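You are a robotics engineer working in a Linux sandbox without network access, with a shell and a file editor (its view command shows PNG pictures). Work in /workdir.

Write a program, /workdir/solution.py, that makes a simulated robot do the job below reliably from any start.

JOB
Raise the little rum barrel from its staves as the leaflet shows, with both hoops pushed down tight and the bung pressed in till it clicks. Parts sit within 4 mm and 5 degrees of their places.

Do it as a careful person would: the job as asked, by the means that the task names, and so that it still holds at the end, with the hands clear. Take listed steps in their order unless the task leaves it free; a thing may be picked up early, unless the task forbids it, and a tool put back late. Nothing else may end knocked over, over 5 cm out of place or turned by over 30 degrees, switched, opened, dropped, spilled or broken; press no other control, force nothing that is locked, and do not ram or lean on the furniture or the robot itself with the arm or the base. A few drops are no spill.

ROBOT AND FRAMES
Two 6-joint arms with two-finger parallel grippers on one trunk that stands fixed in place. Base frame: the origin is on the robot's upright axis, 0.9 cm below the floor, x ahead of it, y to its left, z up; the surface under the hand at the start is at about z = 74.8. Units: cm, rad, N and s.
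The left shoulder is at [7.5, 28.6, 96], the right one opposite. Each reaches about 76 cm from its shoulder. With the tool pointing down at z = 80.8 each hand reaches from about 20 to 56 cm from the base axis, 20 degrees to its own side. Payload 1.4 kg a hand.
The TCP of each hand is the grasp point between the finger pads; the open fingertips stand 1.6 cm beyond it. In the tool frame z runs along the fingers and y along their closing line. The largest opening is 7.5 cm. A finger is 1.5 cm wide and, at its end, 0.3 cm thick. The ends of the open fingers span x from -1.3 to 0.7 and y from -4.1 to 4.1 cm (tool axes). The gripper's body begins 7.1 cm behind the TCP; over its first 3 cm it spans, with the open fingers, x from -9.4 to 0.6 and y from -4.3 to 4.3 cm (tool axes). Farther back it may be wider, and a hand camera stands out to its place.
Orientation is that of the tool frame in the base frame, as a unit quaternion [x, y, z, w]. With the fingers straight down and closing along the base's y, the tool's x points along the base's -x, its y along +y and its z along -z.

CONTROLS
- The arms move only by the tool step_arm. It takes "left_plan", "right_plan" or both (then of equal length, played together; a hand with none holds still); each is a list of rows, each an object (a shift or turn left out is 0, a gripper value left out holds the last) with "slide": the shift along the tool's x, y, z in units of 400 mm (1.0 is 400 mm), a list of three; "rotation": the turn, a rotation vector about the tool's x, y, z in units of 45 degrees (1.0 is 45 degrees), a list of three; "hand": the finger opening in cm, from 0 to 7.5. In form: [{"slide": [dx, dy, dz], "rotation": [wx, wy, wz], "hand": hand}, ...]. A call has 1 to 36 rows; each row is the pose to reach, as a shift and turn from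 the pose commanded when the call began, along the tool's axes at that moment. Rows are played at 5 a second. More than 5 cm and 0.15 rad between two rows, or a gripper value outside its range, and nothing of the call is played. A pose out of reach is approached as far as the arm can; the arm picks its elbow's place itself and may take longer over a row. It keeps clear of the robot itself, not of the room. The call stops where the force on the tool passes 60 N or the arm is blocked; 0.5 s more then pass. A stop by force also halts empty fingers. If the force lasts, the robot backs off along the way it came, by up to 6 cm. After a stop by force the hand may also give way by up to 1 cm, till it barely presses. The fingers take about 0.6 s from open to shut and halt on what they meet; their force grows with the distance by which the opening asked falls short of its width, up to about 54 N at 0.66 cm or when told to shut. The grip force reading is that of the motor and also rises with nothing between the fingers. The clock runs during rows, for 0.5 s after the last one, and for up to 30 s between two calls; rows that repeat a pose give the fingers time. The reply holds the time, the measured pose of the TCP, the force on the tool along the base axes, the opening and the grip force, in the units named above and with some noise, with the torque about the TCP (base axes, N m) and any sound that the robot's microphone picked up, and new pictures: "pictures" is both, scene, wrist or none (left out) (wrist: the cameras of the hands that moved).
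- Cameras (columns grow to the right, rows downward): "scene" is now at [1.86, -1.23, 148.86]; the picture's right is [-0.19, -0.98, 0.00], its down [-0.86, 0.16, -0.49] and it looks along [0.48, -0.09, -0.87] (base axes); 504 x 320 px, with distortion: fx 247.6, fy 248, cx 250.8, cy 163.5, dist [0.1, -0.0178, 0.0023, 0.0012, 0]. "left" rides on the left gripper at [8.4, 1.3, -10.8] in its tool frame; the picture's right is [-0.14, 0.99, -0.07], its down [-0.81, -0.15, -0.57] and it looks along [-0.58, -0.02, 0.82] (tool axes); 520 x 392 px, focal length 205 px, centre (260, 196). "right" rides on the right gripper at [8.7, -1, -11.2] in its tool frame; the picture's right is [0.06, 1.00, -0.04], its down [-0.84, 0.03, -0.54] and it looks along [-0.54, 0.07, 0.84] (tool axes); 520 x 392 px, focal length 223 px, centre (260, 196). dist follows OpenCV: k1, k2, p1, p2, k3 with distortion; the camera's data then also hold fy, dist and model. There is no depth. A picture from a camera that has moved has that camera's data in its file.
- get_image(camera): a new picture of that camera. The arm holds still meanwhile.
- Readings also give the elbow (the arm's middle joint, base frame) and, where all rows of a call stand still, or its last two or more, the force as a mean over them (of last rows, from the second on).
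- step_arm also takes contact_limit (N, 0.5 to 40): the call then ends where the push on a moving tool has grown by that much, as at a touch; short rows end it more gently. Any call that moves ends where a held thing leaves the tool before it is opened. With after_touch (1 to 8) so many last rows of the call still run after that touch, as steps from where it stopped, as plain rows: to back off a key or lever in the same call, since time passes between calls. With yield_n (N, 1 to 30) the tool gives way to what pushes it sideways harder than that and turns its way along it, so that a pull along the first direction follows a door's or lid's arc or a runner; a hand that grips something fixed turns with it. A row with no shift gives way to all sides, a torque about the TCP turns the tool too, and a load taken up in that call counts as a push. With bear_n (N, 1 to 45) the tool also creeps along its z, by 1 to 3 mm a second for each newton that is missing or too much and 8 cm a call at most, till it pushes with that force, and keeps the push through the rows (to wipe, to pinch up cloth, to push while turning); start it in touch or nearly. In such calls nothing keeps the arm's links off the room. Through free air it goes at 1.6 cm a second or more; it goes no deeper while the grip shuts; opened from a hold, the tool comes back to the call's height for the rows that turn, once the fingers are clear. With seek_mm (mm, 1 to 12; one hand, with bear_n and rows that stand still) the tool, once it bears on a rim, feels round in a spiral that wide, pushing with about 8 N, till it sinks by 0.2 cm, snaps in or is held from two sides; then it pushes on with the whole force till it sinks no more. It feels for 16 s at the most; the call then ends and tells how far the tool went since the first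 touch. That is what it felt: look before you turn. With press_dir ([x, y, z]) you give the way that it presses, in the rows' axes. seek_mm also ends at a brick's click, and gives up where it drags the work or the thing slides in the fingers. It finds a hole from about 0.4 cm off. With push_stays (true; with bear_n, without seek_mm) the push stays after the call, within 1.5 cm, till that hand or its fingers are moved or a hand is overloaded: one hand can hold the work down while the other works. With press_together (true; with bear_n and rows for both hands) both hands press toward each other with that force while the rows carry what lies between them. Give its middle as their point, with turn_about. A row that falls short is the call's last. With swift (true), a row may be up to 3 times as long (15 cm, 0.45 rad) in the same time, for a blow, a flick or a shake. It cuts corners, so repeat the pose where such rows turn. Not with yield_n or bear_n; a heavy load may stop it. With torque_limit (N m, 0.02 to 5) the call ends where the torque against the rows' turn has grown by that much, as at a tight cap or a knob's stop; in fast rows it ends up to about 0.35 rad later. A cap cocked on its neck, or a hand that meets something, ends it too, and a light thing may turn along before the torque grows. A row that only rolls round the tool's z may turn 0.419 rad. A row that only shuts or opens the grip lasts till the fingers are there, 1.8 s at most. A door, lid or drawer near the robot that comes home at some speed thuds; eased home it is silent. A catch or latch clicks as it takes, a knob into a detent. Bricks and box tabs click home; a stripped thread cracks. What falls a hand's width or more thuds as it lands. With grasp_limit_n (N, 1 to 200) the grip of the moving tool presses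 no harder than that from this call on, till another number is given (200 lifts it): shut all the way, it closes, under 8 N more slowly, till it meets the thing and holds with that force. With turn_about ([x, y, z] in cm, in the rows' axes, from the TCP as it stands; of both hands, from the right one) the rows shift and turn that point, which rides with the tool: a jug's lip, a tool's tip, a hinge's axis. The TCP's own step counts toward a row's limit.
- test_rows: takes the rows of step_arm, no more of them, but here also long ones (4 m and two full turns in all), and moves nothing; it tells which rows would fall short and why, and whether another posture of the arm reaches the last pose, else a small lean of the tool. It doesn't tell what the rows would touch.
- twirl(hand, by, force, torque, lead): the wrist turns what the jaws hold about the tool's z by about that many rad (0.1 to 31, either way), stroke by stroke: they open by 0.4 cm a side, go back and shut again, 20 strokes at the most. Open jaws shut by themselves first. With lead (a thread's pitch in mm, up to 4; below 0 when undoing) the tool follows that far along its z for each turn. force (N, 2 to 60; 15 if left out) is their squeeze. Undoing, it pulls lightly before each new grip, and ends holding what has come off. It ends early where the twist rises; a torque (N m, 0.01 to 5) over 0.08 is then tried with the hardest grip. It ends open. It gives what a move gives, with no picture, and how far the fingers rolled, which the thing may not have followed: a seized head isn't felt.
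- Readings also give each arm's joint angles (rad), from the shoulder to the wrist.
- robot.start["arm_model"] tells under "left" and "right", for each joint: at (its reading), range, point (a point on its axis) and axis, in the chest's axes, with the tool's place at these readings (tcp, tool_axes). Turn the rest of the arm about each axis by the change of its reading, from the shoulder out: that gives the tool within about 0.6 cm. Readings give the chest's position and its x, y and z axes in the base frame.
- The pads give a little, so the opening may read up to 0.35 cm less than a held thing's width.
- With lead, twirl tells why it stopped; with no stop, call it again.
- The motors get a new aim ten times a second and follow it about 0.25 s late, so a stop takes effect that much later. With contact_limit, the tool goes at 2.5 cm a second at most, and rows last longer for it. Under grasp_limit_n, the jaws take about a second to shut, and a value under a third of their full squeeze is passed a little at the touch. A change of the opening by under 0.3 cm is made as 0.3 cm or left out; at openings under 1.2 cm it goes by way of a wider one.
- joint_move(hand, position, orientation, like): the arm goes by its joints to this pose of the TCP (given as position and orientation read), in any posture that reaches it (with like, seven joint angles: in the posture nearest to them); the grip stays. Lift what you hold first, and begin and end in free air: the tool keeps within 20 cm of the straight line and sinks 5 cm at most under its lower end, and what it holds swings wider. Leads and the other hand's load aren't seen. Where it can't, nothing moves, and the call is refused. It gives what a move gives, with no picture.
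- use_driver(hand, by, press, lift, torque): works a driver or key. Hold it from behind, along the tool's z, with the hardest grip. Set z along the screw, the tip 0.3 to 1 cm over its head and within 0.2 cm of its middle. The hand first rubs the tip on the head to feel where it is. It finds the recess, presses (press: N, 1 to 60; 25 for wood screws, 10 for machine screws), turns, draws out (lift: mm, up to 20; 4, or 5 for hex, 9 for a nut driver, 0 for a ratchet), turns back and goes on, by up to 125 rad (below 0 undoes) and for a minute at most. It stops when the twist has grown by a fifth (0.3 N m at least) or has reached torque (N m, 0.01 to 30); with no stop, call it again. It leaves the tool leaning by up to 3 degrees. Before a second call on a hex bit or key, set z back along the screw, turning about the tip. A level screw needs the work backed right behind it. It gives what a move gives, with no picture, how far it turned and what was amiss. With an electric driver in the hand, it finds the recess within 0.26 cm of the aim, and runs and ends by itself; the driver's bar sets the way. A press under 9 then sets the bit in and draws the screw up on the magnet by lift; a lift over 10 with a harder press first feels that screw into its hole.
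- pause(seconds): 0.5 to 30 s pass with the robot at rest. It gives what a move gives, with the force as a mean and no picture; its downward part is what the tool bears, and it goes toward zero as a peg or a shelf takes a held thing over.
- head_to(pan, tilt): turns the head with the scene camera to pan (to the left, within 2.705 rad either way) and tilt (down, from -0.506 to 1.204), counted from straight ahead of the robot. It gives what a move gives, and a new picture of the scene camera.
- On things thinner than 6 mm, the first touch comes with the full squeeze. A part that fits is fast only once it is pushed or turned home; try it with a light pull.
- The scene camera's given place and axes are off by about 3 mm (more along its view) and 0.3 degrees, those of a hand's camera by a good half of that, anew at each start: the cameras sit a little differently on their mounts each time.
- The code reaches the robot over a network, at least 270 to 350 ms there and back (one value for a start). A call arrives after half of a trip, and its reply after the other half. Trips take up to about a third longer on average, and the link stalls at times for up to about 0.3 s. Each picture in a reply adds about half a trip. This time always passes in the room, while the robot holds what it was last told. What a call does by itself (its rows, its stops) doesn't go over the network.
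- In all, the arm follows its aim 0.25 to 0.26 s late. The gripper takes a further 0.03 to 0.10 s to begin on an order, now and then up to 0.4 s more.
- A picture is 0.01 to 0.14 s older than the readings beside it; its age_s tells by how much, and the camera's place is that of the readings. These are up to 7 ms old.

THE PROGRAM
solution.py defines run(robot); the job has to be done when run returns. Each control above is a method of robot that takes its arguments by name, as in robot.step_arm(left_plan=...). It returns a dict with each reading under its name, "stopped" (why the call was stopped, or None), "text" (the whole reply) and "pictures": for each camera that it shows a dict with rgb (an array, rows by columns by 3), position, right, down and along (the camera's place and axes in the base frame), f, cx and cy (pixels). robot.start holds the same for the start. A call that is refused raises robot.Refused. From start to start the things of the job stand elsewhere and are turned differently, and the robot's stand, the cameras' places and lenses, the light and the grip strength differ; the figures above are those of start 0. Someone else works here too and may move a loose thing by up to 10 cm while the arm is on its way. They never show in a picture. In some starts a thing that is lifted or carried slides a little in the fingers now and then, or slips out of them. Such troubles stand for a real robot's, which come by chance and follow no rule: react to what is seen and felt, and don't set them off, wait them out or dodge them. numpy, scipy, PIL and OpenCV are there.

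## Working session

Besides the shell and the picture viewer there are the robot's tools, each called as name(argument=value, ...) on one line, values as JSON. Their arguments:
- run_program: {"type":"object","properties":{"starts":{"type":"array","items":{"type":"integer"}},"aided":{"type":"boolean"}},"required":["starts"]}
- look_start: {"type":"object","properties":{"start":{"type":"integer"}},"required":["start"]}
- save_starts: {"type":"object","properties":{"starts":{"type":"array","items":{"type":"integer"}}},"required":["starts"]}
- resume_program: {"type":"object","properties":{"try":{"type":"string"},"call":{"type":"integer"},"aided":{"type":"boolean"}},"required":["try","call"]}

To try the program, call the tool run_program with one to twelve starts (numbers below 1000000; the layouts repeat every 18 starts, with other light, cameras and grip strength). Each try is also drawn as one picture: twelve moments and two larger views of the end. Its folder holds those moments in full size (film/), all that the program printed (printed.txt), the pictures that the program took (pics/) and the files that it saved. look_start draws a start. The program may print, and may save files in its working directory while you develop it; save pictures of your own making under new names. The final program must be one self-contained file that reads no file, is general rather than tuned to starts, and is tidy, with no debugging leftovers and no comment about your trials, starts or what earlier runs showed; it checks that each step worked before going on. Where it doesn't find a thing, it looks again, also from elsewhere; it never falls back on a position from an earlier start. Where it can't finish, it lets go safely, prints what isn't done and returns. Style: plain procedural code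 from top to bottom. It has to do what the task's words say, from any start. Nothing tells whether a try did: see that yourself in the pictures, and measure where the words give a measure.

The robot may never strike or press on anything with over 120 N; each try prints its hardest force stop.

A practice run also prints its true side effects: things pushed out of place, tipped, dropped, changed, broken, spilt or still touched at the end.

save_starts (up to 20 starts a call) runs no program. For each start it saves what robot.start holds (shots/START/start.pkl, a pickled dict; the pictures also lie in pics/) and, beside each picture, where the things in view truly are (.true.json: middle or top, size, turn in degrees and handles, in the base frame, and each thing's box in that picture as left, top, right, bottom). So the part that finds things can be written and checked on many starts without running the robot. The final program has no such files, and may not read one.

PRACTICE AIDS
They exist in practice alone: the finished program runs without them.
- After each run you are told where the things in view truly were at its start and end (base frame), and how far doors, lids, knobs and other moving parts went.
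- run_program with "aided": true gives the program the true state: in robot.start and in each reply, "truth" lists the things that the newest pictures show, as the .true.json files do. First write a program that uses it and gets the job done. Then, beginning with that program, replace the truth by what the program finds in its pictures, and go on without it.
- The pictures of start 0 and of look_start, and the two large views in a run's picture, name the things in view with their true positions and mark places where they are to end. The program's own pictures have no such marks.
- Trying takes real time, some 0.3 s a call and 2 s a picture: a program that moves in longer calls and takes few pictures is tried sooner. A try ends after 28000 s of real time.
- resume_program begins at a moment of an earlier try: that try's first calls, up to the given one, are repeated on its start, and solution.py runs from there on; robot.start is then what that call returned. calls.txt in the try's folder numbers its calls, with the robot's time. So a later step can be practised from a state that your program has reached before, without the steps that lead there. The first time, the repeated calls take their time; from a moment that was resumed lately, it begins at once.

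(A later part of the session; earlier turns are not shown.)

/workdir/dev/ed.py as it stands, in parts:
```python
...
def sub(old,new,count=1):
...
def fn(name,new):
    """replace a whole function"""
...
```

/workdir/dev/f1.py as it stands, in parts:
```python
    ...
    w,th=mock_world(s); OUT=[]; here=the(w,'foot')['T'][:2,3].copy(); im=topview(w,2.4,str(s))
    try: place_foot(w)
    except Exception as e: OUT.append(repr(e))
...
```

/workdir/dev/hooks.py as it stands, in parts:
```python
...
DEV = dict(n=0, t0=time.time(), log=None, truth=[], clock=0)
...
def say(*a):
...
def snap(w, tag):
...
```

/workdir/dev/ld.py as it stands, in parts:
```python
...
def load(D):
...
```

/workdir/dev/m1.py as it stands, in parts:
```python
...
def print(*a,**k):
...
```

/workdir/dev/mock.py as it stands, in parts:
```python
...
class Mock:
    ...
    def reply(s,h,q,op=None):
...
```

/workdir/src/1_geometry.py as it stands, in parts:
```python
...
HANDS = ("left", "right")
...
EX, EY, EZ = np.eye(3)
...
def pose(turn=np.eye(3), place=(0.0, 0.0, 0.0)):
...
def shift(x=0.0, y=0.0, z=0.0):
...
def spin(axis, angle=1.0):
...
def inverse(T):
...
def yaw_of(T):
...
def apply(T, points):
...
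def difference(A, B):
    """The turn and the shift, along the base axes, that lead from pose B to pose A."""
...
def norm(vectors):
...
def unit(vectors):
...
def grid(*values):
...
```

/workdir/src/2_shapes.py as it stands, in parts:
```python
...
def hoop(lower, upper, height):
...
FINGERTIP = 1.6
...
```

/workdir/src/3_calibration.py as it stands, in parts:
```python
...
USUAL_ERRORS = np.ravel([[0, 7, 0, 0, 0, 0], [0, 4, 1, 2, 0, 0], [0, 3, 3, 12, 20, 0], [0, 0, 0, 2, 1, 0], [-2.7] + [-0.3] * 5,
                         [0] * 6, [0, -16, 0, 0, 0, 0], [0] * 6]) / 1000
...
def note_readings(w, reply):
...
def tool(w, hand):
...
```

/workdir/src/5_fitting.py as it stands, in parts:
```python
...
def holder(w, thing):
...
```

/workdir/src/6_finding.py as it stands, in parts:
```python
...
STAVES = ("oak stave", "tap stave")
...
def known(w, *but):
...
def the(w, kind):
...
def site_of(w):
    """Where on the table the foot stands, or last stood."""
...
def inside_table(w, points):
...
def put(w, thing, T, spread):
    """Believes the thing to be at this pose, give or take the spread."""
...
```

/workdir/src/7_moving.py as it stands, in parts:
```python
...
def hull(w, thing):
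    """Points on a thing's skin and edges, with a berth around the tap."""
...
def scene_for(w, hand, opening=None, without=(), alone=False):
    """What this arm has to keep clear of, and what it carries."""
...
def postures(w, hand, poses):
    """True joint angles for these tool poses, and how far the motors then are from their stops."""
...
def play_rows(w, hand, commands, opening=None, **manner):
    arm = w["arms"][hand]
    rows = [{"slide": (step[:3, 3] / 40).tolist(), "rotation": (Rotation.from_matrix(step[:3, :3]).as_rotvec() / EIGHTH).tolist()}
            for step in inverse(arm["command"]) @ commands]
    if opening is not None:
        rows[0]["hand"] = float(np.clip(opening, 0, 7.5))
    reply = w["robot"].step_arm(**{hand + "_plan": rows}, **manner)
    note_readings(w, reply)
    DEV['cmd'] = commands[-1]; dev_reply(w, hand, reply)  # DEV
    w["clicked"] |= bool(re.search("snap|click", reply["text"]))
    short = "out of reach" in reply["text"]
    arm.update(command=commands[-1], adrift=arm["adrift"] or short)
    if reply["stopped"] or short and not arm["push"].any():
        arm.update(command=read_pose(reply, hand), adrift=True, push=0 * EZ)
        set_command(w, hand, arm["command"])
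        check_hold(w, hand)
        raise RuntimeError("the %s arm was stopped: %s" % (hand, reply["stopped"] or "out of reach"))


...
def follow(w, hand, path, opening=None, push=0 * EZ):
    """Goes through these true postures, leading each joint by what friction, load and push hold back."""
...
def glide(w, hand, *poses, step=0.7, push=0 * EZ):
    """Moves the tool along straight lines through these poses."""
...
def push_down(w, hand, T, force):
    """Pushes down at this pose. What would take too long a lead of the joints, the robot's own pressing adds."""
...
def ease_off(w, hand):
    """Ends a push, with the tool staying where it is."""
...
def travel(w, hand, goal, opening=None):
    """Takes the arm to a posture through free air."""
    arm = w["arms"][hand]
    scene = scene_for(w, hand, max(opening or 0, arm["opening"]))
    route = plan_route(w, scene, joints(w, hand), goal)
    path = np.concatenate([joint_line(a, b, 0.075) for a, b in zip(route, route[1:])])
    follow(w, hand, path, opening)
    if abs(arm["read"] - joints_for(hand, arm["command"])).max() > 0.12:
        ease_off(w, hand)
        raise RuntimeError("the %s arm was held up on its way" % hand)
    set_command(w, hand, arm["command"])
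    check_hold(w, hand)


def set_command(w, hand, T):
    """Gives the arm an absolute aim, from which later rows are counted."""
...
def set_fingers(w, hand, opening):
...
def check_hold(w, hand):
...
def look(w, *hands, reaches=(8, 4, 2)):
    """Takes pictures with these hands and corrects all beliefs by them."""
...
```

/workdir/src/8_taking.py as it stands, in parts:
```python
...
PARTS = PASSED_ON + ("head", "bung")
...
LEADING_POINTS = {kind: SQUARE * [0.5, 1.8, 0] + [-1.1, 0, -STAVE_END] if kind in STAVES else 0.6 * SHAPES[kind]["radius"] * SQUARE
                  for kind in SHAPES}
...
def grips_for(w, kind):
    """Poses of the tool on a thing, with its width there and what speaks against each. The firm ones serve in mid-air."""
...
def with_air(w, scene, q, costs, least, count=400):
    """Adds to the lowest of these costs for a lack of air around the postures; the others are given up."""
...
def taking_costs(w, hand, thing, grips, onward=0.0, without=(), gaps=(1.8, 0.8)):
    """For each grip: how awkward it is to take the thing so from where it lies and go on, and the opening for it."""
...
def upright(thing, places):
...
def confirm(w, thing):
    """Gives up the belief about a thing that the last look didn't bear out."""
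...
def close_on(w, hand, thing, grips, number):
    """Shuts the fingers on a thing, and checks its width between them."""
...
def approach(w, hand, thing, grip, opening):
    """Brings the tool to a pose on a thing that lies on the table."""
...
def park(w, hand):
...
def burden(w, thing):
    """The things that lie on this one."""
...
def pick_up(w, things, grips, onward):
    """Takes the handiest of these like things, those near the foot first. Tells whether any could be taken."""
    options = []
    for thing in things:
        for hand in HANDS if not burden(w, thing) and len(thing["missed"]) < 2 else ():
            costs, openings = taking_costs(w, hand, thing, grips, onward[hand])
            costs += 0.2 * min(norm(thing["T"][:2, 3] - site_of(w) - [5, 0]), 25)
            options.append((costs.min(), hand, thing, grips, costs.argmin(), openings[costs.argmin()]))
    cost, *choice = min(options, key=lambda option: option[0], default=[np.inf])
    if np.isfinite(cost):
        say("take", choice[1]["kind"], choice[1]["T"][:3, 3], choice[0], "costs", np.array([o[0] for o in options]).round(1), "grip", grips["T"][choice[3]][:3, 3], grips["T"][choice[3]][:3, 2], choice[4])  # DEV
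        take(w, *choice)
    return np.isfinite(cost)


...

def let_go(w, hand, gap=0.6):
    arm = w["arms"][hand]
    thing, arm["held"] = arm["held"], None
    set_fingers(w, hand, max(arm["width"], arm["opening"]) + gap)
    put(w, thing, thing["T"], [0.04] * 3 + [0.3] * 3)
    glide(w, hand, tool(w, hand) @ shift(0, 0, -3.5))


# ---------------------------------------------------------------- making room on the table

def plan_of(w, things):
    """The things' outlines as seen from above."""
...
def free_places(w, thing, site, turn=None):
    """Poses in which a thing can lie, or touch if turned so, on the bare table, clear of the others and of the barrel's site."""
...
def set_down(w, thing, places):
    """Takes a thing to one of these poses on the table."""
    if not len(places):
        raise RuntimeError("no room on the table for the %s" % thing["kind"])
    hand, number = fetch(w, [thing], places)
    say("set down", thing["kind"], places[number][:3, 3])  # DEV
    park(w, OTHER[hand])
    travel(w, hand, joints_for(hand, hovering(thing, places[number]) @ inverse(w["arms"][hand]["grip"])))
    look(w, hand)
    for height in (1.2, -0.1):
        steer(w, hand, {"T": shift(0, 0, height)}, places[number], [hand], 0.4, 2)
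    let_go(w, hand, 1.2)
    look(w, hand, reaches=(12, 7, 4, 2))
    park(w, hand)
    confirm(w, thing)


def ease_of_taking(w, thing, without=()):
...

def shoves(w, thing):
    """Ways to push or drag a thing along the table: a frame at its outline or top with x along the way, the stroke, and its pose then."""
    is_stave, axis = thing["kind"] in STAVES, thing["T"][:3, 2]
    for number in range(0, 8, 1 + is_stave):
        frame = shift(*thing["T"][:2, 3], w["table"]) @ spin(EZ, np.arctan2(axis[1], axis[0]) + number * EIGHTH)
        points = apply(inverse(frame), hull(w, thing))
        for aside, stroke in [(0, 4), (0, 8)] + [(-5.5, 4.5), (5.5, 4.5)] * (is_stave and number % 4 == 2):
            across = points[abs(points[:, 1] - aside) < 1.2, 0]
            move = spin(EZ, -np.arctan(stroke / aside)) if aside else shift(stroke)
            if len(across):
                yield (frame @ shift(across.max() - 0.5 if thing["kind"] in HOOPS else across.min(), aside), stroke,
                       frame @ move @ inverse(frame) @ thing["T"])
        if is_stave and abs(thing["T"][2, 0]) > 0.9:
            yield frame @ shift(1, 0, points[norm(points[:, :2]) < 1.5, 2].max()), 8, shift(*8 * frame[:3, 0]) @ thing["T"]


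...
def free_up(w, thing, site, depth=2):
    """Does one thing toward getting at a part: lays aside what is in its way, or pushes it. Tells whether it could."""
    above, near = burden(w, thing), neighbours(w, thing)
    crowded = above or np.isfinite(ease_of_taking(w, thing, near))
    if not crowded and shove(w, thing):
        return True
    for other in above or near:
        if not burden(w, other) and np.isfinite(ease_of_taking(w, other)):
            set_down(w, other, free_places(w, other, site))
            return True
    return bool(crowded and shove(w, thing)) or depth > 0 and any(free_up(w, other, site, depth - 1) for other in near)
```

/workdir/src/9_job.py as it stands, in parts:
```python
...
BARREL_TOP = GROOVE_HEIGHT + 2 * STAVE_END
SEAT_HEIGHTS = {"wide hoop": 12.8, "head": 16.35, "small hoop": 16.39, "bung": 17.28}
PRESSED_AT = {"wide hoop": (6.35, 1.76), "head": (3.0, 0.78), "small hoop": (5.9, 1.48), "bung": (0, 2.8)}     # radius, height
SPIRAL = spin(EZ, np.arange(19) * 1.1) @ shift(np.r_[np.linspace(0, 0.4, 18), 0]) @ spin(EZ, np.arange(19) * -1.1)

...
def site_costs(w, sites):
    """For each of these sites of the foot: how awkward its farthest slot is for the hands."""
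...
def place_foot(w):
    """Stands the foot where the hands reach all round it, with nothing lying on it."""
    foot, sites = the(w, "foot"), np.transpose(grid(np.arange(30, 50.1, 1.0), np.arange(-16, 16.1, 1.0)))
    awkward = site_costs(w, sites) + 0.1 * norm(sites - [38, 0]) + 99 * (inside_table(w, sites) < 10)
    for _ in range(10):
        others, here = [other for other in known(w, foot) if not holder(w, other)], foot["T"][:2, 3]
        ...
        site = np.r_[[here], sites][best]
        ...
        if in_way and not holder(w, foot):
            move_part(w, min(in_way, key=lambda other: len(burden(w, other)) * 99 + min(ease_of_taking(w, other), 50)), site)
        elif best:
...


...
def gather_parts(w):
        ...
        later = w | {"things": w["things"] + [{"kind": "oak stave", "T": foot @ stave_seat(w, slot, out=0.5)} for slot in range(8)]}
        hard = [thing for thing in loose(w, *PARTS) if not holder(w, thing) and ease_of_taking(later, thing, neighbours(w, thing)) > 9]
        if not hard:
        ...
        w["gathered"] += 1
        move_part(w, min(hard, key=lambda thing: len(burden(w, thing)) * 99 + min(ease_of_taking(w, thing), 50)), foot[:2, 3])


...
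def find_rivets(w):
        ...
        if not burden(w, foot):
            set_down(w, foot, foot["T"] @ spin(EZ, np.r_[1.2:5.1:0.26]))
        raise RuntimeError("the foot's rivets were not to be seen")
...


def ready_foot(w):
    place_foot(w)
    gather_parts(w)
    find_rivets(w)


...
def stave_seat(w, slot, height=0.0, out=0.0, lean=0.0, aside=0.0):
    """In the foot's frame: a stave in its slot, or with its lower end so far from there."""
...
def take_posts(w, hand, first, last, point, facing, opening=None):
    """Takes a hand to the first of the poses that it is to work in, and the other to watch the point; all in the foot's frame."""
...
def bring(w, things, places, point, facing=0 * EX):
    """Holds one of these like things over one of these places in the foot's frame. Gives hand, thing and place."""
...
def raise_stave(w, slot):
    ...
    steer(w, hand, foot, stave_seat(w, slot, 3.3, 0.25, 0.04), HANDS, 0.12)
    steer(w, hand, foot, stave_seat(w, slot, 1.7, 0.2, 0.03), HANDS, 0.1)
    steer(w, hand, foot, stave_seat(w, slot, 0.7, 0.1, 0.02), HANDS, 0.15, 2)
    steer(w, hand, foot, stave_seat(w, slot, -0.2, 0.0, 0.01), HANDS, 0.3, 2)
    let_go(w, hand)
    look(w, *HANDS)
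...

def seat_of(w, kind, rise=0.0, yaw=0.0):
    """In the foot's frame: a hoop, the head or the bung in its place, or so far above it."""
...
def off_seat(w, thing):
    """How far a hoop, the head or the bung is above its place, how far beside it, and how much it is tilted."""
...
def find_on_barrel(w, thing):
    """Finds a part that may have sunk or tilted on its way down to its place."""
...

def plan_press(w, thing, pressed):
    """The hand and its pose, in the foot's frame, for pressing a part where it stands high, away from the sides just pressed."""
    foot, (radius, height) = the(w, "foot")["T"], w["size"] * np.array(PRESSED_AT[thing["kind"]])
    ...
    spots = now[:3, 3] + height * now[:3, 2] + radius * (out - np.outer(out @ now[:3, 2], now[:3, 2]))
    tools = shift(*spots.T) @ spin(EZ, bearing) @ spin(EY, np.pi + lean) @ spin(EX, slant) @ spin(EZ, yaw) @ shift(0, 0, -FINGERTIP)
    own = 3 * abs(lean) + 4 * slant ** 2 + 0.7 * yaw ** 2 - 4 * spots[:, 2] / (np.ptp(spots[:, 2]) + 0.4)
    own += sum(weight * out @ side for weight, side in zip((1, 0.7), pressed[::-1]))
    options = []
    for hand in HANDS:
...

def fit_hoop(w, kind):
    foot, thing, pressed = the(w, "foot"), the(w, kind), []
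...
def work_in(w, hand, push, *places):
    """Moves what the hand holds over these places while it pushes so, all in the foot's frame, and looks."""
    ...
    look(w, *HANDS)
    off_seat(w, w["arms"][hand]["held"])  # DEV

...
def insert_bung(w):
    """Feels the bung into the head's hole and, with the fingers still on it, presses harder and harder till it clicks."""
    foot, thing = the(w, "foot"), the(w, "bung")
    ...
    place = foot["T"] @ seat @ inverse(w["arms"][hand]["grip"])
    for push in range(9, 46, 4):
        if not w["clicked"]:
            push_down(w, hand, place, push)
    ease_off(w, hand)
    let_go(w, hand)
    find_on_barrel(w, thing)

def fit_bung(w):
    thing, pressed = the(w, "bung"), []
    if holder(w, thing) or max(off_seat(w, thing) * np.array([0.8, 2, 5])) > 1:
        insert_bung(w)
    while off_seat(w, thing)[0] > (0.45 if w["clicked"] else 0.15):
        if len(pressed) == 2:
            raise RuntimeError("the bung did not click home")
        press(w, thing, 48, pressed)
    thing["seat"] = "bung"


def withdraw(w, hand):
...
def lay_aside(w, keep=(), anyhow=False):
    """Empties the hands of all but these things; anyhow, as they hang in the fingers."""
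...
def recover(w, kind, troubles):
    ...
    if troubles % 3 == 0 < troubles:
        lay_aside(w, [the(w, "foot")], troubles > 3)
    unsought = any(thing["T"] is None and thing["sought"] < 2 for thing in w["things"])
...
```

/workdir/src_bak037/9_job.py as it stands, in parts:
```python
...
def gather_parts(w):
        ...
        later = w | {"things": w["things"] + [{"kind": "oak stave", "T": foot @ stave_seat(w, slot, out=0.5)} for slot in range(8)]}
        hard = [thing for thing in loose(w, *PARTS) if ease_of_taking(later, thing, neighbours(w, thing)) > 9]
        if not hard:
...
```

```bash
cd /workdir && cat dev/hp.sh; for r in 037_start18 037_start21 039_start24 039_start27 039_start29; do dev/hp.sh $r 170 | head -14; done
```

```text
for d in /workdir/runs/$1*; do echo; echo "== $d"; grep -E "off seat|TROU|SNAP step (w|h|sm|b)|SNAP laid| press " $d/log.txt | sed -n '/SNAP step wide/,$p' | python3 -c "
import sys,re,numpy as np
last=None;o=[]
for l in sys.stdin:
    a=l.split(); v=[float(x) for x in re.findall(r'-?\d+\.\d*',l)]
    if 'off seat' in l:
        s='%.2f/%.0f'%(v[0],np.hypot(v[3],v[4]))+('' if v[5]>.6 else '?%d'%(100*v[5]))
        if s!=last: o.append(s)
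        last=s
    elif a[1]=='press': o.append(a[0]+('L' if 'left' in l else 'R')+'%d'%np.degrees(np.arctan2(v[1],v[0])))
    elif 'SNAP step' in l: o.append('\n'+a[0]+' '+a[3])
    elif 'laid' in l: o.append('laid')
    else: o.append('TROUBLE')
print(' '.join(o))" | cut -c1-${2:-330}; done

== /workdir/runs/037_start18

996 wide -13.88/0?0 laid 3.15/4 1056R114 1.89/12 1077R-49 1.61/13 1097R-49 1.77/13 1117R114 1.74/11 1140R-49 1.68/12 1167R-49 1.75/12 1196R116 2.11/15 1225R-62 2.03/14 12
1301 wide 1.10/10 1304R-61 1.54/13 1329R-61 1.42/13 1349R118 1.48/11 1370R-60 1.42/13 1391R-60 1.36/13 1420R118 1.41/11 1444R-60 1.41/12 1468R-60 1.35/12 1497R118 1.33/10
1548 wide

== /workdir/runs/037_start21

812 wide -12.94/1 laid 2.43/14 862R-83 -0.03/1 888L80 TROUBLE 
914 wide TROUBLE

== /workdir/runs/039_start24

1136 wide -13.29/0?0 TROUBLE 
1178 wide TROUBLE 
1207 wide 4.31/1 laid 0.83/5 1278R149 0.85/5?22 0.21/2 1304R-44 0.04/1 -0.00/1 1335L-149 -0.05/0 -0.02/1 
1364 head -16.88/0 1.85/9 0.78/9?59 0.55/6 0.24/2 0.09/0 0.10/0 0.04/0 
1421 small -17.08/1?0 1.09/0 laid 1.02/0 1470R148 1.04/1 -0.07/1?50 1498R-60 -0.08/1?48 -0.15/3?47 1528L88 -0.15/2?31 TROUBLE 
1557 small 0.33/19 1622R-60 0.31/19 0.22/18 1646L44 0.23/17 0.23/18 1672R-74 0.19/18 0.15/16 1701R-60 0.18/16 1730L58 0.19/16 1756R-74 0.21/16 0.19/16 1782R-60 0.20/16 0.
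1898 small 0.24/16 1939R-60 0.25/16 0.21/16 1966L43 0.19/16 0.20/18 1995R-75 0.19/16 2024R-60 0.21/16 0.22/16 2053L58 0.23/20 2075R-75 0.22/20 0.16/16 2107R-60 0.16/17 0.
2217 small 2221R-60 0.16/16 2248L43 0.14/16 0.19/19 2271R-75 0.18/19 0.17/17 2300R-60 0.19/17 0.14/16 2326L58 0.15/16 0.18/17 2358R-75 0.20/17 0.16/16 2384R-60 0.16/17 0.
2506 small 0.22/16 2550R-61 0.20/16 2577L42 0.18/17 0.26/19 2606R-76 0.22/19 0.20/17 2635R-61 0.21/17 0.17/17 2664L58 0.18/17 0.21/17 2696R-76 0.19/17 0.16/16 2728R-61 0.

== /workdir/runs/039_start27

953 wide -12.71/1?0 4.19/0 laid 1.54/8 1005L72 1.32/8 1.46/8 1034L87 1.38/9 1.30/9 1063L-121 1.28/8 1.31/12 1087L72 1.24/11 1.13/11 1111L72 1.15/11 1.11/11 1143L-121 1.14
1297 wide 0.20/1 1301L102 0.06/0 0.29/3 1328R-47 0.02/1 0.31/1 1355L-151 0.07/1 -0.30/1 
1381 head -16.21/0 1.79/8 0.64/9 0.46/7 0.15/2 0.03/0 0.06/0 0.02/0 
1436 small -16.20/0?0 TROUBLE 
1443 small -16.40/0 1.22/0 laid 0.85/1 1548L-150 -0.05/1 1578L87 -0.02/1 -0.14/1 1602L-106 -0.06/0 -0.15/2 
1632 bung -17.19/1 1.11/0?57 0.01/3?57 0.20/3 1690L72 0.19/2?59 -0.01/1

== /workdir/runs/039_start29

1130 wide -13.04/0?0 4.54/1 laid 1.61/5 1180R153 1.52/5 0.35/4 1206R-39 0.13/4 -0.19/1 1236R-99 -0.13/1 0.02/1 
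1260 head -16.38/0 TROUBLE 
1336 head -16.32/0 TROUBLE 
1407 head -16.35/0 TROUBLE 
1522 head TROUBLE 
1591 head TROUBLE
```

```bash
cd /workdir && cp -r src src_bak039 && grep -n "def new_world" -A32 src/3_calibration.py && grep -n "def lose" -B1 -A8 src/*.py && grep -n "def put" -A14 src/*.py && grep -n "on_the_way_down" src/*.py && cat dev/ed.py
```

```text
33:def new_world(robot):
34-    """All that the program believes about the arms and the things, with one covariance over all of it."""
35-    things = [{"kind": kind, "T": None, "terms": SIZE_TERM + 1 + 6 * number + np.arange(6), "seat": None, "sought": 0,
36-               "missed": [], "ends": 0, "tap": np.zeros(2)} for number, kind in enumerate(KINDS)]
37-    w = {"robot": robot, "things": things, "size": 1.0, "arms": {}, "grips": {}, "gathered": 0, "clicked": False, "dice": np.random.default_rng(0),
38-         "doubt": np.diag(np.r_[ERROR_SPREAD, ERROR_SPREAD, 0.008, np.ones(6 * len(things))] ** 2)}
39-    for hand in HANDS:
40-        T = read_pose(robot.start, hand)
41-        w["arms"][hand] = {"command": T, "adrift": True, "read": joints_for(hand, T), "way": np.zeros(6), "held": None,
42-                           "mount": inverse(T) @ read_camera(robot.start["pictures"][hand]),
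43-                           "errors": USUAL_ERRORS.copy(), "push": np.zeros(3)}
44-    note_readings(w, robot.start)
45-    return w
46-
47-
48-def forget(w, terms, spread, kept=0.0):
49-    w["doubt"][terms] *= kept
50-    w["doubt"][:, terms] *= kept
51-    w["doubt"][terms, terms] += np.square(spread)
52-
53-
54-def note_readings(w, reply):
55-    for hand, arm in w["arms"].items():
56-        if hand + "_opening" in reply:
57-            q, arm["opening"] = joints_for(hand, read_pose(reply, hand)), max(reply[hand + "_opening"], 0.0)
58-        elif hand in reply["pictures"]:
59-            q = joints_for(hand, read_camera(reply["pictures"][hand]) @ inverse(arm["mount"]))
60-        else:
61-            continue
62-        kept = np.exp(-norm(q - arm["read"]) / 0.5 - min(norm(q - arm["read"]) / 0.1, 0.15))
63-        forget(w, ARM_TERMS[hand][PLAY_TERMS], PLAY * np.sqrt(1.02 - kept ** 2), kept)
64-        arm["errors"][PLAY_TERMS] *= kept
65-        arm["way"] = np.clip(arm["way"] + (q - arm["read"]) / 0.003, -1, 1)
src/6_finding.py-280-
src/6_finding.py:281:def lose(thing):
src/6_finding.py-282-    thing.update(was=thing["T"], T=None, seat=None, sought=0, missed=[], ends=0, tap=np.zeros(2), kind=thing["kind"].replace("tap", "oak"))
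src/6_finding.py-283-
src/6_finding.py-284-
src/6_finding.py-285-def tap_signs(w, views, things):
src/6_finding.py-286-    """For each of these staves, both ways round: how often the views show brass where its tap would be, less how often none."""
src/6_finding.py-287-    points = np.concatenate([apply(thing["T"] @ turn, w["size"] * TAP_POINTS) for thing in things for turn in BOTH_WAYS])
src/6_finding.py-288-    plain = [thing | {"kind": thing["kind"].replace("tap", "oak")} for thing in known(w)]
src/6_finding.py-289-    signs = -10.0 * (points[:, 2] < w["table"] - 0.6) * (inside_table(w, points) > 0)
src/6_finding.py:273:def put(w, thing, T, spread):
src/6_finding.py-274-    """Believes the thing to be at this pose, give or take the spread."""
src/6_finding.py-275-    thing["T"], hand = T, holder(w, thing)
src/6_finding.py-276-    forget(w, thing["terms"], spread)
src/6_finding.py-277-    if hand:
src/6_finding.py-278-        w["arms"][hand]["grip"] = inverse(tool(w, hand)) @ T
src/6_finding.py-279-
src/6_finding.py-280-
src/6_finding.py-281-def lose(thing):
src/6_finding.py-282-    thing.update(was=thing["T"], T=None, seat=None, sought=0, missed=[], ends=0, tap=np.zeros(2), kind=thing["kind"].replace("tap", "oak"))
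src/6_finding.py-283-
src/6_finding.py-284-
src/6_finding.py-285-def tap_signs(w, views, things):
src/6_finding.py-286-    """For each of these staves, both ways round: how often the views show brass where its tap would be, less how often none."""
src/6_finding.py-287-    points = np.concatenate([apply(thing["T"] @ turn, w["size"] * TAP_POINTS) for thing in things for turn in BOTH_WAYS])
src/6_finding.py:242:            poses = on_the_way_down(w, kind, 5 if kind == "wide hoop" else 1.6, lost[0]["was"])
src/9_job.py:252:def on_the_way_down(w, kind, height, T):
src/9_job.py:262:    relocate(w, thing, [thing["T"], *on_the_way_down(w, thing["kind"], off_seat(w, thing)[0], thing["T"])], *HANDS)
import glob,re
def sub(old,new,count=1):
    hits=[f for f in glob.glob('/workdir/src/*.py') if old in open(f).read()]
    assert len(hits)==1 and (count==0 or open(hits[0]).read().count(old)==count),(old[:60],hits,[open(h).read().count(old) for h in hits])
    s=open(hits[0]).read(); open(hits[0],'w').write(s.replace(old,new))
def fn(name,new):
    """replace a whole function"""
    for f in glob.glob('/workdir/src/*.py'):
        s=open(f).read(); m=re.search(r'^def %s\(.*?(?=\n\n\n|\n?\Z)'%name,s,re.S|re.M)
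        if m:
            s=s[:m.start()]+new.strip('\n')+s[m.end():]
            open(f,'w').write(s if new.strip() else s.replace('\n\n\n\n\n\n','\n\n\n').rstrip('\n')+'\n'); return
    assert 0,name
```

```bash
cd /workdir && sed -n 205,272p src/6_finding.py; sed -n 66,72p src/3_calibration.py; grep -h "snap\b\|click" runs/039_start27/log.txt | cut -c1-250 | head -3; awk '$1>=1005 && $1<=1034' runs/039_start27/log.txt | grep -v look | cut -c1-120
```

```text
def overlap(w, thing, other):
    """The share of a thing's skin that lies on the other's."""
    return np.mean(cKDTree(skin(w, other)).query(skin(w, thing)[::5], distance_upper_bound=0.5)[0] < 0.5)


def floating(w, thing, others):
    """Whether a thing would lie neither well on the table nor on or near any of the others."""
    own = skin(w, thing)[::5]
    return (inside_table(w, thing["T"][:3, 3]) < 2.5 and thing["kind"] != "leaflet"
            or own[:, 2].min() > w["table"] + 1.5 and all(cdist(own, skin(w, other)[::3]).min() > 1 for other in others))


def try_place(w, views, images, kind, T, others, spread):
    """Fits such a thing from this rough pose on. Its merit tells how well colours and edges bear it out."""
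    guess = {"kind": kind, "T": T}
    chosen = views_of(views, T[:3, 3], 7)
    views, images = [views[k] for k in chosen], [images[k] for k in chosen]
    guess["colour"] = search_colours(w, views, images, guess, spread)
    others = [other for other in others if norm(other["T"][:3, 3] - T[:3, 3]) < 25]
    guess["support"] = settle(w, views, guess, others, (16, 10, 5) if kind == "leaflet" else (8, 5, 3, 2), spread)
    guess["merit"] = (guess["colour"] + 2 * guess["support"]) / 3 + 0.2 * (kind == "leaflet")
    return guess


def find_things(w, views, kinds, keenness=0):
    """Looks in these views for such things whose place is not known; the keener, the more places it tries."""
    for kind in dict.fromkeys(kinds):
        lost = [thing for thing in w["things"] if thing["T"] is None and thing["kind"] == kind]
        if not lost:
            continue
        images = [unexplained(w, view, known(w), kind != "bung") for view in views]
        for image in images if keenness else ():
            image[OAK:-1] = np.maximum(image[OAK:-1], (255 - image[TABLE]) // 4 * (1 + keenness) * image[-1])
        places = rough_places(w, views, images, kind, len(lost) + 3 + 5 * keenness)
        if kind in STAVES:
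            places = standing_places(w, views, images) + places
        if kind in SEAT_HEIGHTS and the(w, "foot")["T"] is not None and "was" in lost[0]:
            poses = on_the_way_down(w, kind, 5 if kind == "wide hoop" else 1.6, lost[0]["was"])
            places += list(poses[np.argsort(-colour_scores(w, views, images, kind, poses, probes(w, kind, None, 160)))[:4]])
        if kind == "leaflet":
            places = [T @ pose(np.eye(3) * scale / w["size"]) for T in places[:2] for scale in (1.0, 1.05, 1.1)]
        places += [thing["was"] @ shift(*step * (EZ if kind in STAVES else EY)) for thing in lost if "was" in thing
                   for step in (0, -2.5, 2.5)]
        guesses = []
        for T in places:
            if kind == "leaflet" or sum(guess["merit"] > 0.72 for guess in guesses) < len(lost):
                guess = try_place(w, views, images, kind, T, known(w), LEVEL if T[2, 2] > 0.9 and T[2, 3] < w["table"] + 5 or kind not in PARTS else ANY_WAY)
                twins = [other for other in guesses + known(w) if overlap(w, guess, other) > 0.3]
                if all(guess["merit"] > twin.get("merit", np.inf) for twin in twins):
                    guesses = [other for other in guesses if not any(other is twin for twin in twins)] + [guess]
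        for guess in guesses:
            guess["merit"] -= 0.3 * floating(w, guess, known(w) + [other for other in guesses if other is not guess and other["merit"] > 0.5])
        guesses.sort(key=lambda guess: -guess["merit"])
        w["dbg"].append((kind, [(g["colour"], g["support"], g.get("margin", 0)) for g in guesses]))  # DEV
        for thing, guess in zip(lost, guesses):
            if guess["merit"] > 0.6 - 0.05 * keenness:
                thing["T"] = guess["T"]
                forget(w, thing["terms"], [0.02] * 3 + [0.3] * 3)


def end_signs(w, views, thing):
    """By how much a stave fits the views better as it is believed to be than end for end."""
    views = [views[k] for k in views_of(views, thing["T"][:3, 3], 7)]
    others = [other for other in known(w, thing) if norm(other["T"][:3, 3] - thing["T"][:3, 3]) < 25]
    same, turned = (settle(w, views, {"kind": "oak stave", "T": thing["T"] @ turn}, others, (4, 2, 2), ANY_WAY / 3) for turn in BOTH_WAYS)
    return same - turned


        arm["read"] = q
    carry_along(w)


def carry_along(w):
    for hand, arm in w["arms"].items():
        if arm["held"]:
1708      . l [47.58 10.19 95.99] op 0.00 F [-4  1 15] e [-2 10 -5 12  4 -2] heard: snap
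1005   inspect 5 0.24 0.91 [ 0.12 -0.08 -0.01 -0.12 -0.17 -2.68]
1005 SNAP laid on real 1599 s, clock 1668, cpu 109, size 0.986
1005   off seat wide hoop 1.54 [-0.06  0.28] [-3.78  7.19] 0.91
1005 press wide hoop left [ 0.3   0.96 -0.  ] [ 0.14 -0.05 -0.99]
1006      . r [ 32.44 -42.75 106.31] op 6.86 F [ 4 -1  4] e [  0 -13  13  -2   0  -3]
1008      . l [49.03 15.66 96.35] op 0.00 F [ 7 -2  2] e [-2  2 -1  7 -4 -3]
1010      . r [ 55.82   2.07 103.94] op 6.86 F [-9 -2 -2] e [ -3  -6   7 -13  -1   2]
1014      . l [49.5  15.33 94.42] op 0.00 F [6 0 5] e [  4   1 -11   0   1   4]
1016   steer left miss 0.41 [ 0.1  -0.33 -0.23] [0.57 0.02 0.06]
1017      . l [49.32 15.41 94.4 ] op 0.00 F [4 0 2] e [-2 -6  0 -4 -3  2]
1019   steer left miss 0.31 [ 0.14 -0.16 -0.22] [ 0.62 -0.02  0.13]
1020      . l [49.3  15.43 94.41] op 0.00 F [-2  0  1] e [ 1 -7  4 -8 -1  3]
1022   steer left miss 0.28 [ 0.15 -0.15 -0.18] [ 0.64 -0.05  0.09]
1023      . l [49.71 15.29 94.29] op 0.00 F [4 0 8] e [ -3 -16 -17  -2 -21   2]
1024      . l [49.35 15.59 94.35] op 0.00 F [-4  2  1] e [-1 -2  2 -6 -2 -2]
1024   tip 2 5.66 3.22
1025      . l [49.26 15.65 94.32] op 0.00 F [-1  0  2] e [-2  2 -3  4  2  3]
1025   tip 4 5.69 3.19
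1026      . l [49.28 15.59 94.23] op 0.00 F [4 0 6] e [  0  -6  12 -14   0  -3]
1026   tip 6 5.65 3.10
1027      . l [49.28 15.61 94.13] op 0.00 F [-2  0  7] e [-2  2  1 -1  1  5]
1027   tip 9 5.67 3.01
1028      . l [49.2  15.71 93.96] op 0.00 F [-3  1 11] e [ -2  -5  13 -10  -1  -2]
1028   tip 13 5.74 2.84
1029      . l [49.19 15.71 93.85] op 0.00 F [-2  2 18] e [-2  7 -8 11  1 -1]
1029   tip 19 5.74 2.72
1030      . l [49.   15.75 93.51] op 0.00 F [-2  1 21] e [-2 -2 15 -4  1 -2]
1030   tip 25 5.73 2.38
1032      . l [49.07 15.48 98.02] op 0.00 F [-8  2 -5] e [ 1 -7 16 -8 -2  0]
1032   off seat wide hoop 1.32 [-0.09  0.21] [-4.89  6.83] 0.88
1034   inspect 1 0.90 0.90 [-0.01 -0.01 -0.    0.28 -0.15  0.12]
1034 SNAP pressed real 1671 s, clock 1722, cpu 111, size 0.986
1034   off seat wide hoop 1.46 [-0.31  0.06] [-4.87  6.87] 0.90
1034 press wide hoop left [ 0.04  1.   -0.  ] [ 0.15 -0.01 -0.99]
```

```bash
cd /workdir && cat > dev/tips.py <<'E'
import re,sys,glob
for D in sorted(sum([glob.glob('/workdir/runs/'+a+'*') for a in sys.argv[2:]],[])):
    out=[];cur=None
    for l in open(D+'/log.txt'):
        a=l.split()
        if len(a)<3: continue
        if a[1]=='press': cur=[] if a[2]==sys.argv[1] else None; n=a[0]; cur is not None and out.append((n,cur))
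        if a[1]=='tip' and cur is not None: cur.append([float(x) for x in a[2:5]])
        if a[1]=='SNAP': size=a[-1]
    if out: print(D[-11:],size,' '.join('%.2f,%.1f>%.1f'%(c[0][1],c[0][2],c[min(3,len(c)-1)][2]) for n,c in out[:22] if c))
E
python3 dev/tips.py wide 039
```

```text
039_start24 1.021 6.22,0.8>0.1 6.82,0.3>-0.0 6.67,-0.1>-0.2
039_start27 0.985 5.66,3.2>3.0 5.55,3.2>3.0 6.57,-0.1>-0.4 5.49,3.1>3.0 5.60,3.1>3.0 6.40,-0.2>-0.4 5.82,3.2>3.0 5.61,3.2>3.0 6.60,-0.2>-0.5 5.92,1.8>-0.3 6.58,0.1>-0.3 6.45,0.2>-0.5 6.29,0.1>-0.3
039_start28 0.995 5.77,3.4>3.1 5.74,3.4>3.2 6.66,2.2>0.7 5.29,3.5>3.2 5.35,3.2>3.0 5.44,3.2>3.1 5.31,3.2>3.1 5.42,3.2>3.1 5.38,3.2>3.1 5.33,3.2>3.1 5.35,3.2>3.1 5.24,3.2>3.1 5.37,3.2>3.1 5.26,3.2>3.1 5.40,3.2>3.1 5.31,3.2>3.1 5.40,3.2>3.1 5.35,3.2>3.1 5.33,3.2>3.1 5.33,3.2>3.1 5.33,3.2>3.1 5.41,3.2>3.1
039_start29 0.993 5.72,1.6>0.1 6.47,0.6>-0.3 6.67,-0.1>-0.1
```

```bash
cd /workdir && cat > /tmp/e.py <<'E'
exec(open('/workdir/dev/ed.py').read())
# trim + steer
sub('''"errors": USUAL_ERRORS.copy(), "push": np.zeros(3)}''','''"errors": USUAL_ERRORS.copy(), "push": np.zeros(3), "trim": np.zeros(3)}''')
fn('steer','''
def steer(w, hand, thing, place, eyes, within, tries=4, slack=0.6):
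    """Brings the tool, or what it holds, to a pose in the thing's frame, as seen by these hands. Trims the aim for the arm's sag."""
    arm = w["arms"][hand]
    for _ in range(tries):
        aim = thing["T"] @ place @ (inverse(arm["grip"]) if arm["held"] else pose())
        glide(w, hand, shift(*arm["trim"]) @ aim)
        short = (aim - tool(w, hand))[:3, 3]
        arm["trim"] = np.clip(arm["trim"] + 0.6 * max(norm(short) - 0.15, 0) * unit(short), -0.3, [0.3, 0.3, 0.8])
        check_hold(w, hand)
        look(w, *eyes)
        now = arm["held"]["T"] if arm["held"] else tool(w, hand)
        marks = w["size"] * LEADING_POINTS[arm["held"]["kind"]] if arm["held"] else FINGERTIP * np.array([EZ])
        miss = norm(apply(now, marks) - apply(thing["T"] @ place, marks)).max()
        say("  steer", hand, "miss", miss, apply(inverse(thing["T"] @ place) @ now, marks).mean(0) - marks.mean(0), np.degrees(difference(inverse(thing["T"] @ place) @ now, pose())[:3]), arm["trim"])  # DEV
        if miss < within:
            break
    if miss > within + slack:
        raise RuntimeError("the %s hand stayed %.1f cm off its aim" % (hand, miss))
''')
sub('''    follow(w, hand, path, opening)
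    if abs(arm["read"]''','''    arm["trim"] = np.zeros(3)
    follow(w, hand, path, opening)
    if abs(arm["read"]''')
sub('''    if reply["stopped"] or short and not arm["push"].any():''','''    if reply["stopped"] or short and not (arm["push"].any() or set_command(w, hand, commands[-1])):''')
sub('''    w["clicked"] |= bool(re.search("snap|click", reply["text"]))
''','')
sub('''def note_readings(w, reply):
''','''def note_readings(w, reply):
    w["clicked"] |= bool(re.search("heard.*(snap|click)", reply["text"]))
''')
sub('''        steer(w, hand, {"T": shift(0, 0, height)}, places[number], [hand], 0.4, 2)''','''        steer(w, hand, {"T": shift(0, 0, height)}, places[number], [hand], 0.4, 2, 1.5)''')
# regrasp by way of the table
sub('''        for thing in things:
            del thing["missed"][:-1]
        any(free_up(w, thing, site_of(w)) for thing in things)
''','''        for thing in things:
            del thing["missed"][:-1]
        badly_turned = [thing for thing in things if not thing["missed"] and at_hand(w, thing)]
        if badly_turned and places[0, 2, 3] > w["table"] + 9:
            set_down(w, badly_turned[0], free_places(w, badly_turned[0], site_of(w)))
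        else:
            any(free_up(w, thing, site_of(w)) for thing in things)
''')
sub('''def shoves(w, thing):''','''def at_hand(w, thing):
    return not burden(w, thing) and np.isfinite(ease_of_taking(w, thing))


def shoves(w, thing):''')
sub('''        if not burden(w, other) and np.isfinite(ease_of_taking(w, other)):''','''        if at_hand(w, other):''')
fn('move_part','''
def move_part(w, things, site):
    """Lays the handiest of these parts aside. Where it can't be taken yet, does one thing toward that."""
    thing = min(things, key=lambda thing: len(burden(w, thing)) * 99 + min(ease_of_taking(w, thing), 50))
    if at_hand(w, thing):
        set_down(w, thing, free_places(w, thing, site))
    elif not free_up(w, thing, site):
        raise RuntimeError("no way to get at the %s" % thing["kind"])
''')
sub('''        move_part(w, min(hard, key=lambda thing: len(burden(w, thing)) * 99 + min(ease_of_taking(w, thing), 50)), foot[:2, 3])''','''        move_part(w, hard, foot[:2, 3])''')
fn('place_foot','''
def slide_foot(w, site, turns):
    """Slides the foot by its band along the table to a site, and turns it by one of these angles on the way."""
    foot, grips, options = the(w, "foot"), grips_for(w, "foot"), []
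    shares = np.linspace(0, 1, 8)
    ways = shift(*np.outer(site - foot["T"][:2, 3], shares))[:, None] @ foot["T"] @ spin(EZ, np.outer(shares, turns))
    for hand in HANDS:
        q, room = postures(w, hand, ways[:, None] @ grips["T"][:, None])
        room = room[1:].min(0) * (abs(np.diff(q, axis=0)).max((0, -1)) < 0.5)
        onward = np.where(room.max(1) > 0.03, 0.1 / room.max(1).clip(0.03), np.inf)
        scene = scene_for(w, hand, 1.5, [foot], alone=True)
        for stage in q[1::2, np.arange(len(room)), room.argmax(1)]:
            onward = with_air(w, scene, stage, onward, 0.3)
        costs, openings = taking_costs(w, hand, foot, grips, onward)
        options.append((costs.min(), hand, costs.argmin(), openings[costs.argmin()], room[costs.argmin()].argmax()))
    cost, hand, number, opening, turn = min(options)
    say("slide foot", foot["T"][:2, 3], site, turns[turn], hand, cost)  # DEV
    if np.isinf(cost):
        free_up(w, foot, site)
        raise RuntimeError("no hand could slide the foot")
    foot["missed"].append(foot["T"] @ grips["T"][number])
    approach(w, hand, foot, grips["T"][number], opening)
    close_on(w, hand, foot, grips, number)
    try:
        glide(w, hand, *shift(0, 0, 0.2) @ ways[:, turn] @ inverse(w["arms"][hand]["grip"]), step=0.4)
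        steer(w, hand, {"T": pose()}, ways[-1, turn], [hand], 0.7, 2, 2)
    finally:
        if holder(w, foot):
            let_go(w, hand, 1.5)
    look(w, hand, reaches=(12, 7, 4, 2))
    park(w, hand)
    confirm(w, foot)


def place_foot(w):
    """Stands the foot where the hands reach all round it, with nothing lying on it."""
    foot, sites = the(w, "foot"), np.transpose(grid(np.arange(30, 50.1, 1.0), np.arange(-16, 16.1, 1.0)))
    awkward = site_costs(w, sites) + 0.1 * norm(sites - [38, 0]) + 99 * (inside_table(w, sites) < 10)
    for _ in range(10):
        others, here = known(w, foot), foot["T"][:2, 3]
        gaps = np.array([plan_of(w, [other]).query(np.linspace(here, sites, 6))[0] - 8.3 * w["size"] for other in others])
        on_it = gaps[:, 0, 0] < [-1.8 if hull(w, other)[:, 2].max() < w["table"] + 3.5 else -0.3 for other in others]
        met = (gaps[:, -1] < 0.7) | (gaps.min(1) < np.minimum(gaps[:, 0] - 0.15, 0.4))
        bother = np.array([1.5 + 3 * upright(other, other["T"]) if other["kind"] in PARTS else 99 for other in others])
        costs = awkward + bother @ met + 0.2 * (2.5 - gaps[:, -1]).clip(0, 1.8).sum(0)
        moving = costs.min() < site_costs(w, [here])[0] + 0.1 * norm(here - [38, 0]) - 1
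        site = sites[costs.argmin()] if moving else here
        in_way = [other for other, hit in zip(others, on_it | moving & met[:, costs.argmin()]) if hit and other["kind"] in PARTS]
        say("site", site, [t["kind"] for t in in_way])  # DEV
        if in_way:
            move_part(w, in_way, site)
        elif moving:
            slide_foot(w, site, np.linspace(-0.9, 0.9, 7))
        else:
            return
    raise RuntimeError("no room for the foot")
''')
sub('''            set_down(w, foot, foot["T"] @ spin(EZ, np.r_[1.2:5.1:0.26]))''','''            slide_foot(w, foot["T"][:2, 3], [1.3, 1.6, 1.9])''')
sub('''def ready_foot(w):
''','''def ready_foot(w):
    lay_aside(w)
''')
sub('''if not holder(w, thing) and ease_of_taking(later''','''if ease_of_taking(later''')
sub('''lay_aside(w, [the(w, "foot")], troubles > 3)''','''lay_aside(w, (), troubles > 3)''')
# stave
sub('''    steer(w, hand, foot, stave_seat(w, slot, 1.7, 0.2, 0.03), HANDS, 0.1)
    steer(w, hand, foot, stave_seat(w, slot, 0.7, 0.1, 0.02), HANDS, 0.15, 2)
    steer(w, hand, foot, stave_seat(w, slot, -0.2, 0.0, 0.01), HANDS, 0.3, 2)
''','''    steer(w, hand, foot, stave_seat(w, slot, 1.7, 0.08, 0.03), HANDS, 0.1)
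    steer(w, hand, foot, stave_seat(w, slot, 0.7, 0.0, 0.02), HANDS, 0.15, 2, 1.2)
    steer(w, hand, foot, stave_seat(w, slot, -0.2, -0.05, 0.01), HANDS, 0.3, 2, 2)
    for push in (2, 3, 5):
        if (inverse(foot["T"] @ seat) @ thing["T"])[2, 3] > 0.35:
            say("wiggle", (inverse(foot["T"] @ seat) @ thing["T"])[2, 3])  # DEV
            work_in(w, hand, -push * EZ, *seat @ SPIRAL)
''')
sub('''    off_seat(w, w["arms"][hand]["held"])  # DEV''','''    w["arms"][hand]["held"]["kind"] in STAVES or off_seat(w, w["arms"][hand]["held"])  # DEV''')
fn('let_go','''
def let_go(w, hand, gap=0.6):
    arm = w["arms"][hand]
    if arm["push"].any():
        ease_off(w, hand)
    thing, arm["held"] = arm["held"], None
    set_fingers(w, hand, max(arm["width"], arm["opening"]) + gap)
    put(w, thing, thing["T"], [0.04] * 3 + [0.3] * 3)
    glide(w, hand, tool(w, hand) @ shift(0, 0, -3.5))
''')
fn('on_the_way_down','''
def on_the_way_down(w, kind, height, T):
    """Poses, level, tilted or cocked and turned as this one, of a part between its place on the barrel and this height above it."""
    foot = the(w, "foot")["T"]
    stage, bearing = grid(np.arange(6), np.arange(0, 6.2, 1.05))
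    rise = height * np.array([0, 0.25, 0.5, 0.75, 1, 0.25])[stage]
    tilt = np.where(stage < 5, np.minimum(rise, height - rise) / 6, 0.28)
    poses = foot @ seat_of(w, kind, rise, bearing) @ spin(EY, tilt) @ spin(EZ, yaw_of(inverse(foot) @ T) - bearing)
    return poses[(tilt > 0) | (bearing == 0)]
''')
sub('''"small hoop": (5.9, 1.48)''','''"small hoop": (5.45, 1.48)''')
sub('''def plan_press(w, thing, pressed):
    """The hand and its pose, in the foot's frame, for pressing a part where it stands high, away from the sides just pressed."""''',
'''def plan_press(w, thing, pressed, berth):
    """The hand and its pose, in the foot's frame, for pressing a part where it stands high, away from the sides just pressed.
    Near the staves' tops the fingers keep further out by the berth."""''')
sub('''    tools = shift(*spots.T) @ spin(EZ, bearing)''','''    spots += out * np.interp(w["size"] * BARREL_TOP - spots[:, 2:], [0.8, 2.3], [berth, 0])
    tools = shift(*spots.T) @ spin(EZ, bearing)''')
sub('''    own = 3 * abs(lean) + 4 * slant ** 2 + 0.7 * yaw ** 2 - 4 * spots[:, 2] / (np.ptp(spots[:, 2]) + 0.4)
    own += sum(weight * out @ side for weight, side in zip((1, 0.7), pressed[::-1]))
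''','''    used = sum(weight * out @ side for weight, side in zip((0.6, 0.4), pressed[::-1]))
    own = 3 * abs(lean - 0.03) + 4 * slant ** 2 + 0.7 * yaw ** 2 + (used - 5 * spots[:, 2]) / (np.ptp(spots[:, 2]) + 0.4)
''')
fn('press','''
def press(w, thing, force, pressed, berth=0.0):
    """Presses a part down with the shut fingertips, and notes the side. Gives how far short of its place the tips stayed."""
    foot = the(w, "foot")
    hand, place, side = plan_press(w, thing, pressed, berth)
    say("press", thing["kind"], hand, foot["T"][:3, :3] @ side, (foot["T"] @ place)[:3, 2], berth)  # DEV
    pressed.append(side)
    take_posts(w, hand, shift(0, 0, 3) @ place, place, place[:3, 3] * [0.5, 0.5, 1] - 2 * EZ, side, 0)
    steer(w, hand, foot, shift(0, 0, 1.8) @ place, HANDS, 0.25, 2)
    steer(w, hand, foot, shift(0, 0, 0.7) @ place, HANDS, 0.15, 3, 1)
    glide(w, hand, foot["T"] @ shift(0, 0, -0.3) @ place, step=0.3)
    for push in (2, 4, 6, 9, *range(force % 6 + 12, force + 1, 6)):
        push_down(w, hand, foot["T"] @ place, push)
        tip = apply(inverse(foot["T"] @ seat_of(w, thing["kind"])) @ tool(w, hand), FINGERTIP * EZ)
        short = tip[2] - w["size"] * PRESSED_AT[thing["kind"]][1] + FLEX * push
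        say("  tip", push, norm(tip[:2]), short)  # DEV
        if short < -0.7 or w["clicked"]:
            break
    ease_off(w, hand)
    glide(w, hand, shift(0, 0, 4) @ tool(w, hand))
    find_on_barrel(w, thing)
    return short
''')
sub('''SPIRAL = spin''','''FLEX = 0.03       # how far the fingertips give unknown to the motors, in cm per N
SPIRAL = spin''')
fn('fit_hoop','''
def high_side(w, thing):
    """How far the highest side of a hoop or of the head is above its place."""
    rise, _, tilt = off_seat(w, thing)
    return rise + tilt * PRESSED_AT[thing["kind"]][0]


def around_staves(w, hoop):
    return off_seat(w, hoop)[1] < 1.5 and -1 < high_side(w, hoop) < w["size"] * (BARREL_TOP - SEAT_HEIGHTS[hoop["kind"]]) - 0.05


def fit_hoop(w, kind):
    """Lays a hoop over the staves and drives it down, side after side."""
    foot, thing, pressed, berth = the(w, "foot"), the(w, kind), [], 0.35 * (kind == "wide hoop")
    if holder(w, thing) or not around_staves(w, thing):
        hand, _, place = bring(w, [thing], shift(0, 0, w["size"] * BARREL_TOP - 0.5) @ spin(EZ, np.arange(0, 6.2, 0.26)), BARREL_TOP * EZ)
        for height, within in ((1.6, 0.3), (0.8, 0.12), (0.3, 0.3), (0, 0.4)):
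            steer(w, hand, foot, shift(0, 0, height) @ place, HANDS, within, 3)
        let_go(w, hand)
        find_on_barrel(w, thing)
        snap(w, "laid on")  # DEV
    while len(pressed) < 3 or high_side(w, thing) > 0.3:
        if len(pressed) == 10 or not around_staves(w, thing):
            raise RuntimeError("the %s would not go down" % kind)
        before = high_side(w, thing)
        short = press(w, thing, 25 if len(pressed) < 4 else 38, pressed, berth)
        if high_side(w, thing) > max(before - 0.4, 1.5):
            berth += 0.15 if short > 2.8 else -0.1
        snap(w, "pressed")  # DEV
    thing["seat"] = kind
''')
sub('''    for push in range(9, 46, 4):
        if not w["clicked"]:
            push_down(w, hand, place, push)
    ease_off(w, hand)
''','''    for push in (9, 13, 17, 21):
        if not w["clicked"]:
            push_down(w, hand, place, push)
''')
sub('''"""Feels the bung into the head's hole and, with the fingers still on it, presses harder and harder till it clicks."""''','''"""Feels the bung into the head's hole, and pushes it in as far as the fingers can follow."""''')
fn('fit_bung','''
def fit_bung(w):
    thing, pressed = the(w, "bung"), []
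    if holder(w, thing) or max(off_seat(w, thing) * np.array([0.8, 2, 5])) > 1:
        insert_bung(w)
    while not w["clicked"] or off_seat(w, thing)[0] > 0.45:
        if len(pressed) == 2:
            raise RuntimeError("the bung did not click home")
        press(w, thing, 48, pressed)
    thing["seat"] = "bung"
''')
E
python3 /tmp/e.py && grep -h "heard" runs/03[0-9]*/log.txt | sed 's/.*heard/heard/' | sort | uniq -c; grep -l "heard: snap" runs/*/log.txt; python3 -c "
import pickle
s,_=pickle.load(open('/workdir/runs/039_start29/start.pkl','rb')); print(s.keys()); print(s['text'][:100])"
```

```text
      4 heard: snap
      1 heard: thud
      1 heard: thud stopped in row 16 (left hand): the held thing left the tool; the commanded pose is now the measured one
      1 heard: thud stopped in row 20 (right hand): the held thing left the tool; the commanded pose is now the measured one
runs/033_start15/log.txt
runs/035_start15/log.txt
runs/036_start15/log.txt
runs/039_start27/log.txt
dict_keys(['stopped', 'text', 'clock', 'left_position', 'left_orientation', 'left_wrist_force', 'left_ft_torque', 'left_opening', 'left_grasp_force', 'left_joint angles', 'left_elbow', 'right_position', 'right_orientation', 'right_wrist_force', 'right_ft_torque', 'right_opening', 'right_grasp_force', 'right_joint angles', 'right_elbow', 'chest position', 'chest axes', 'head pan, tilt', 'truth', 'pictures', 'arm_model'])
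clock: 0.0
left_position: [30.6, 38.16, 96.87]
left_orientation: [-0.003, 1.0, 0.005, -0.004]
left_w
```

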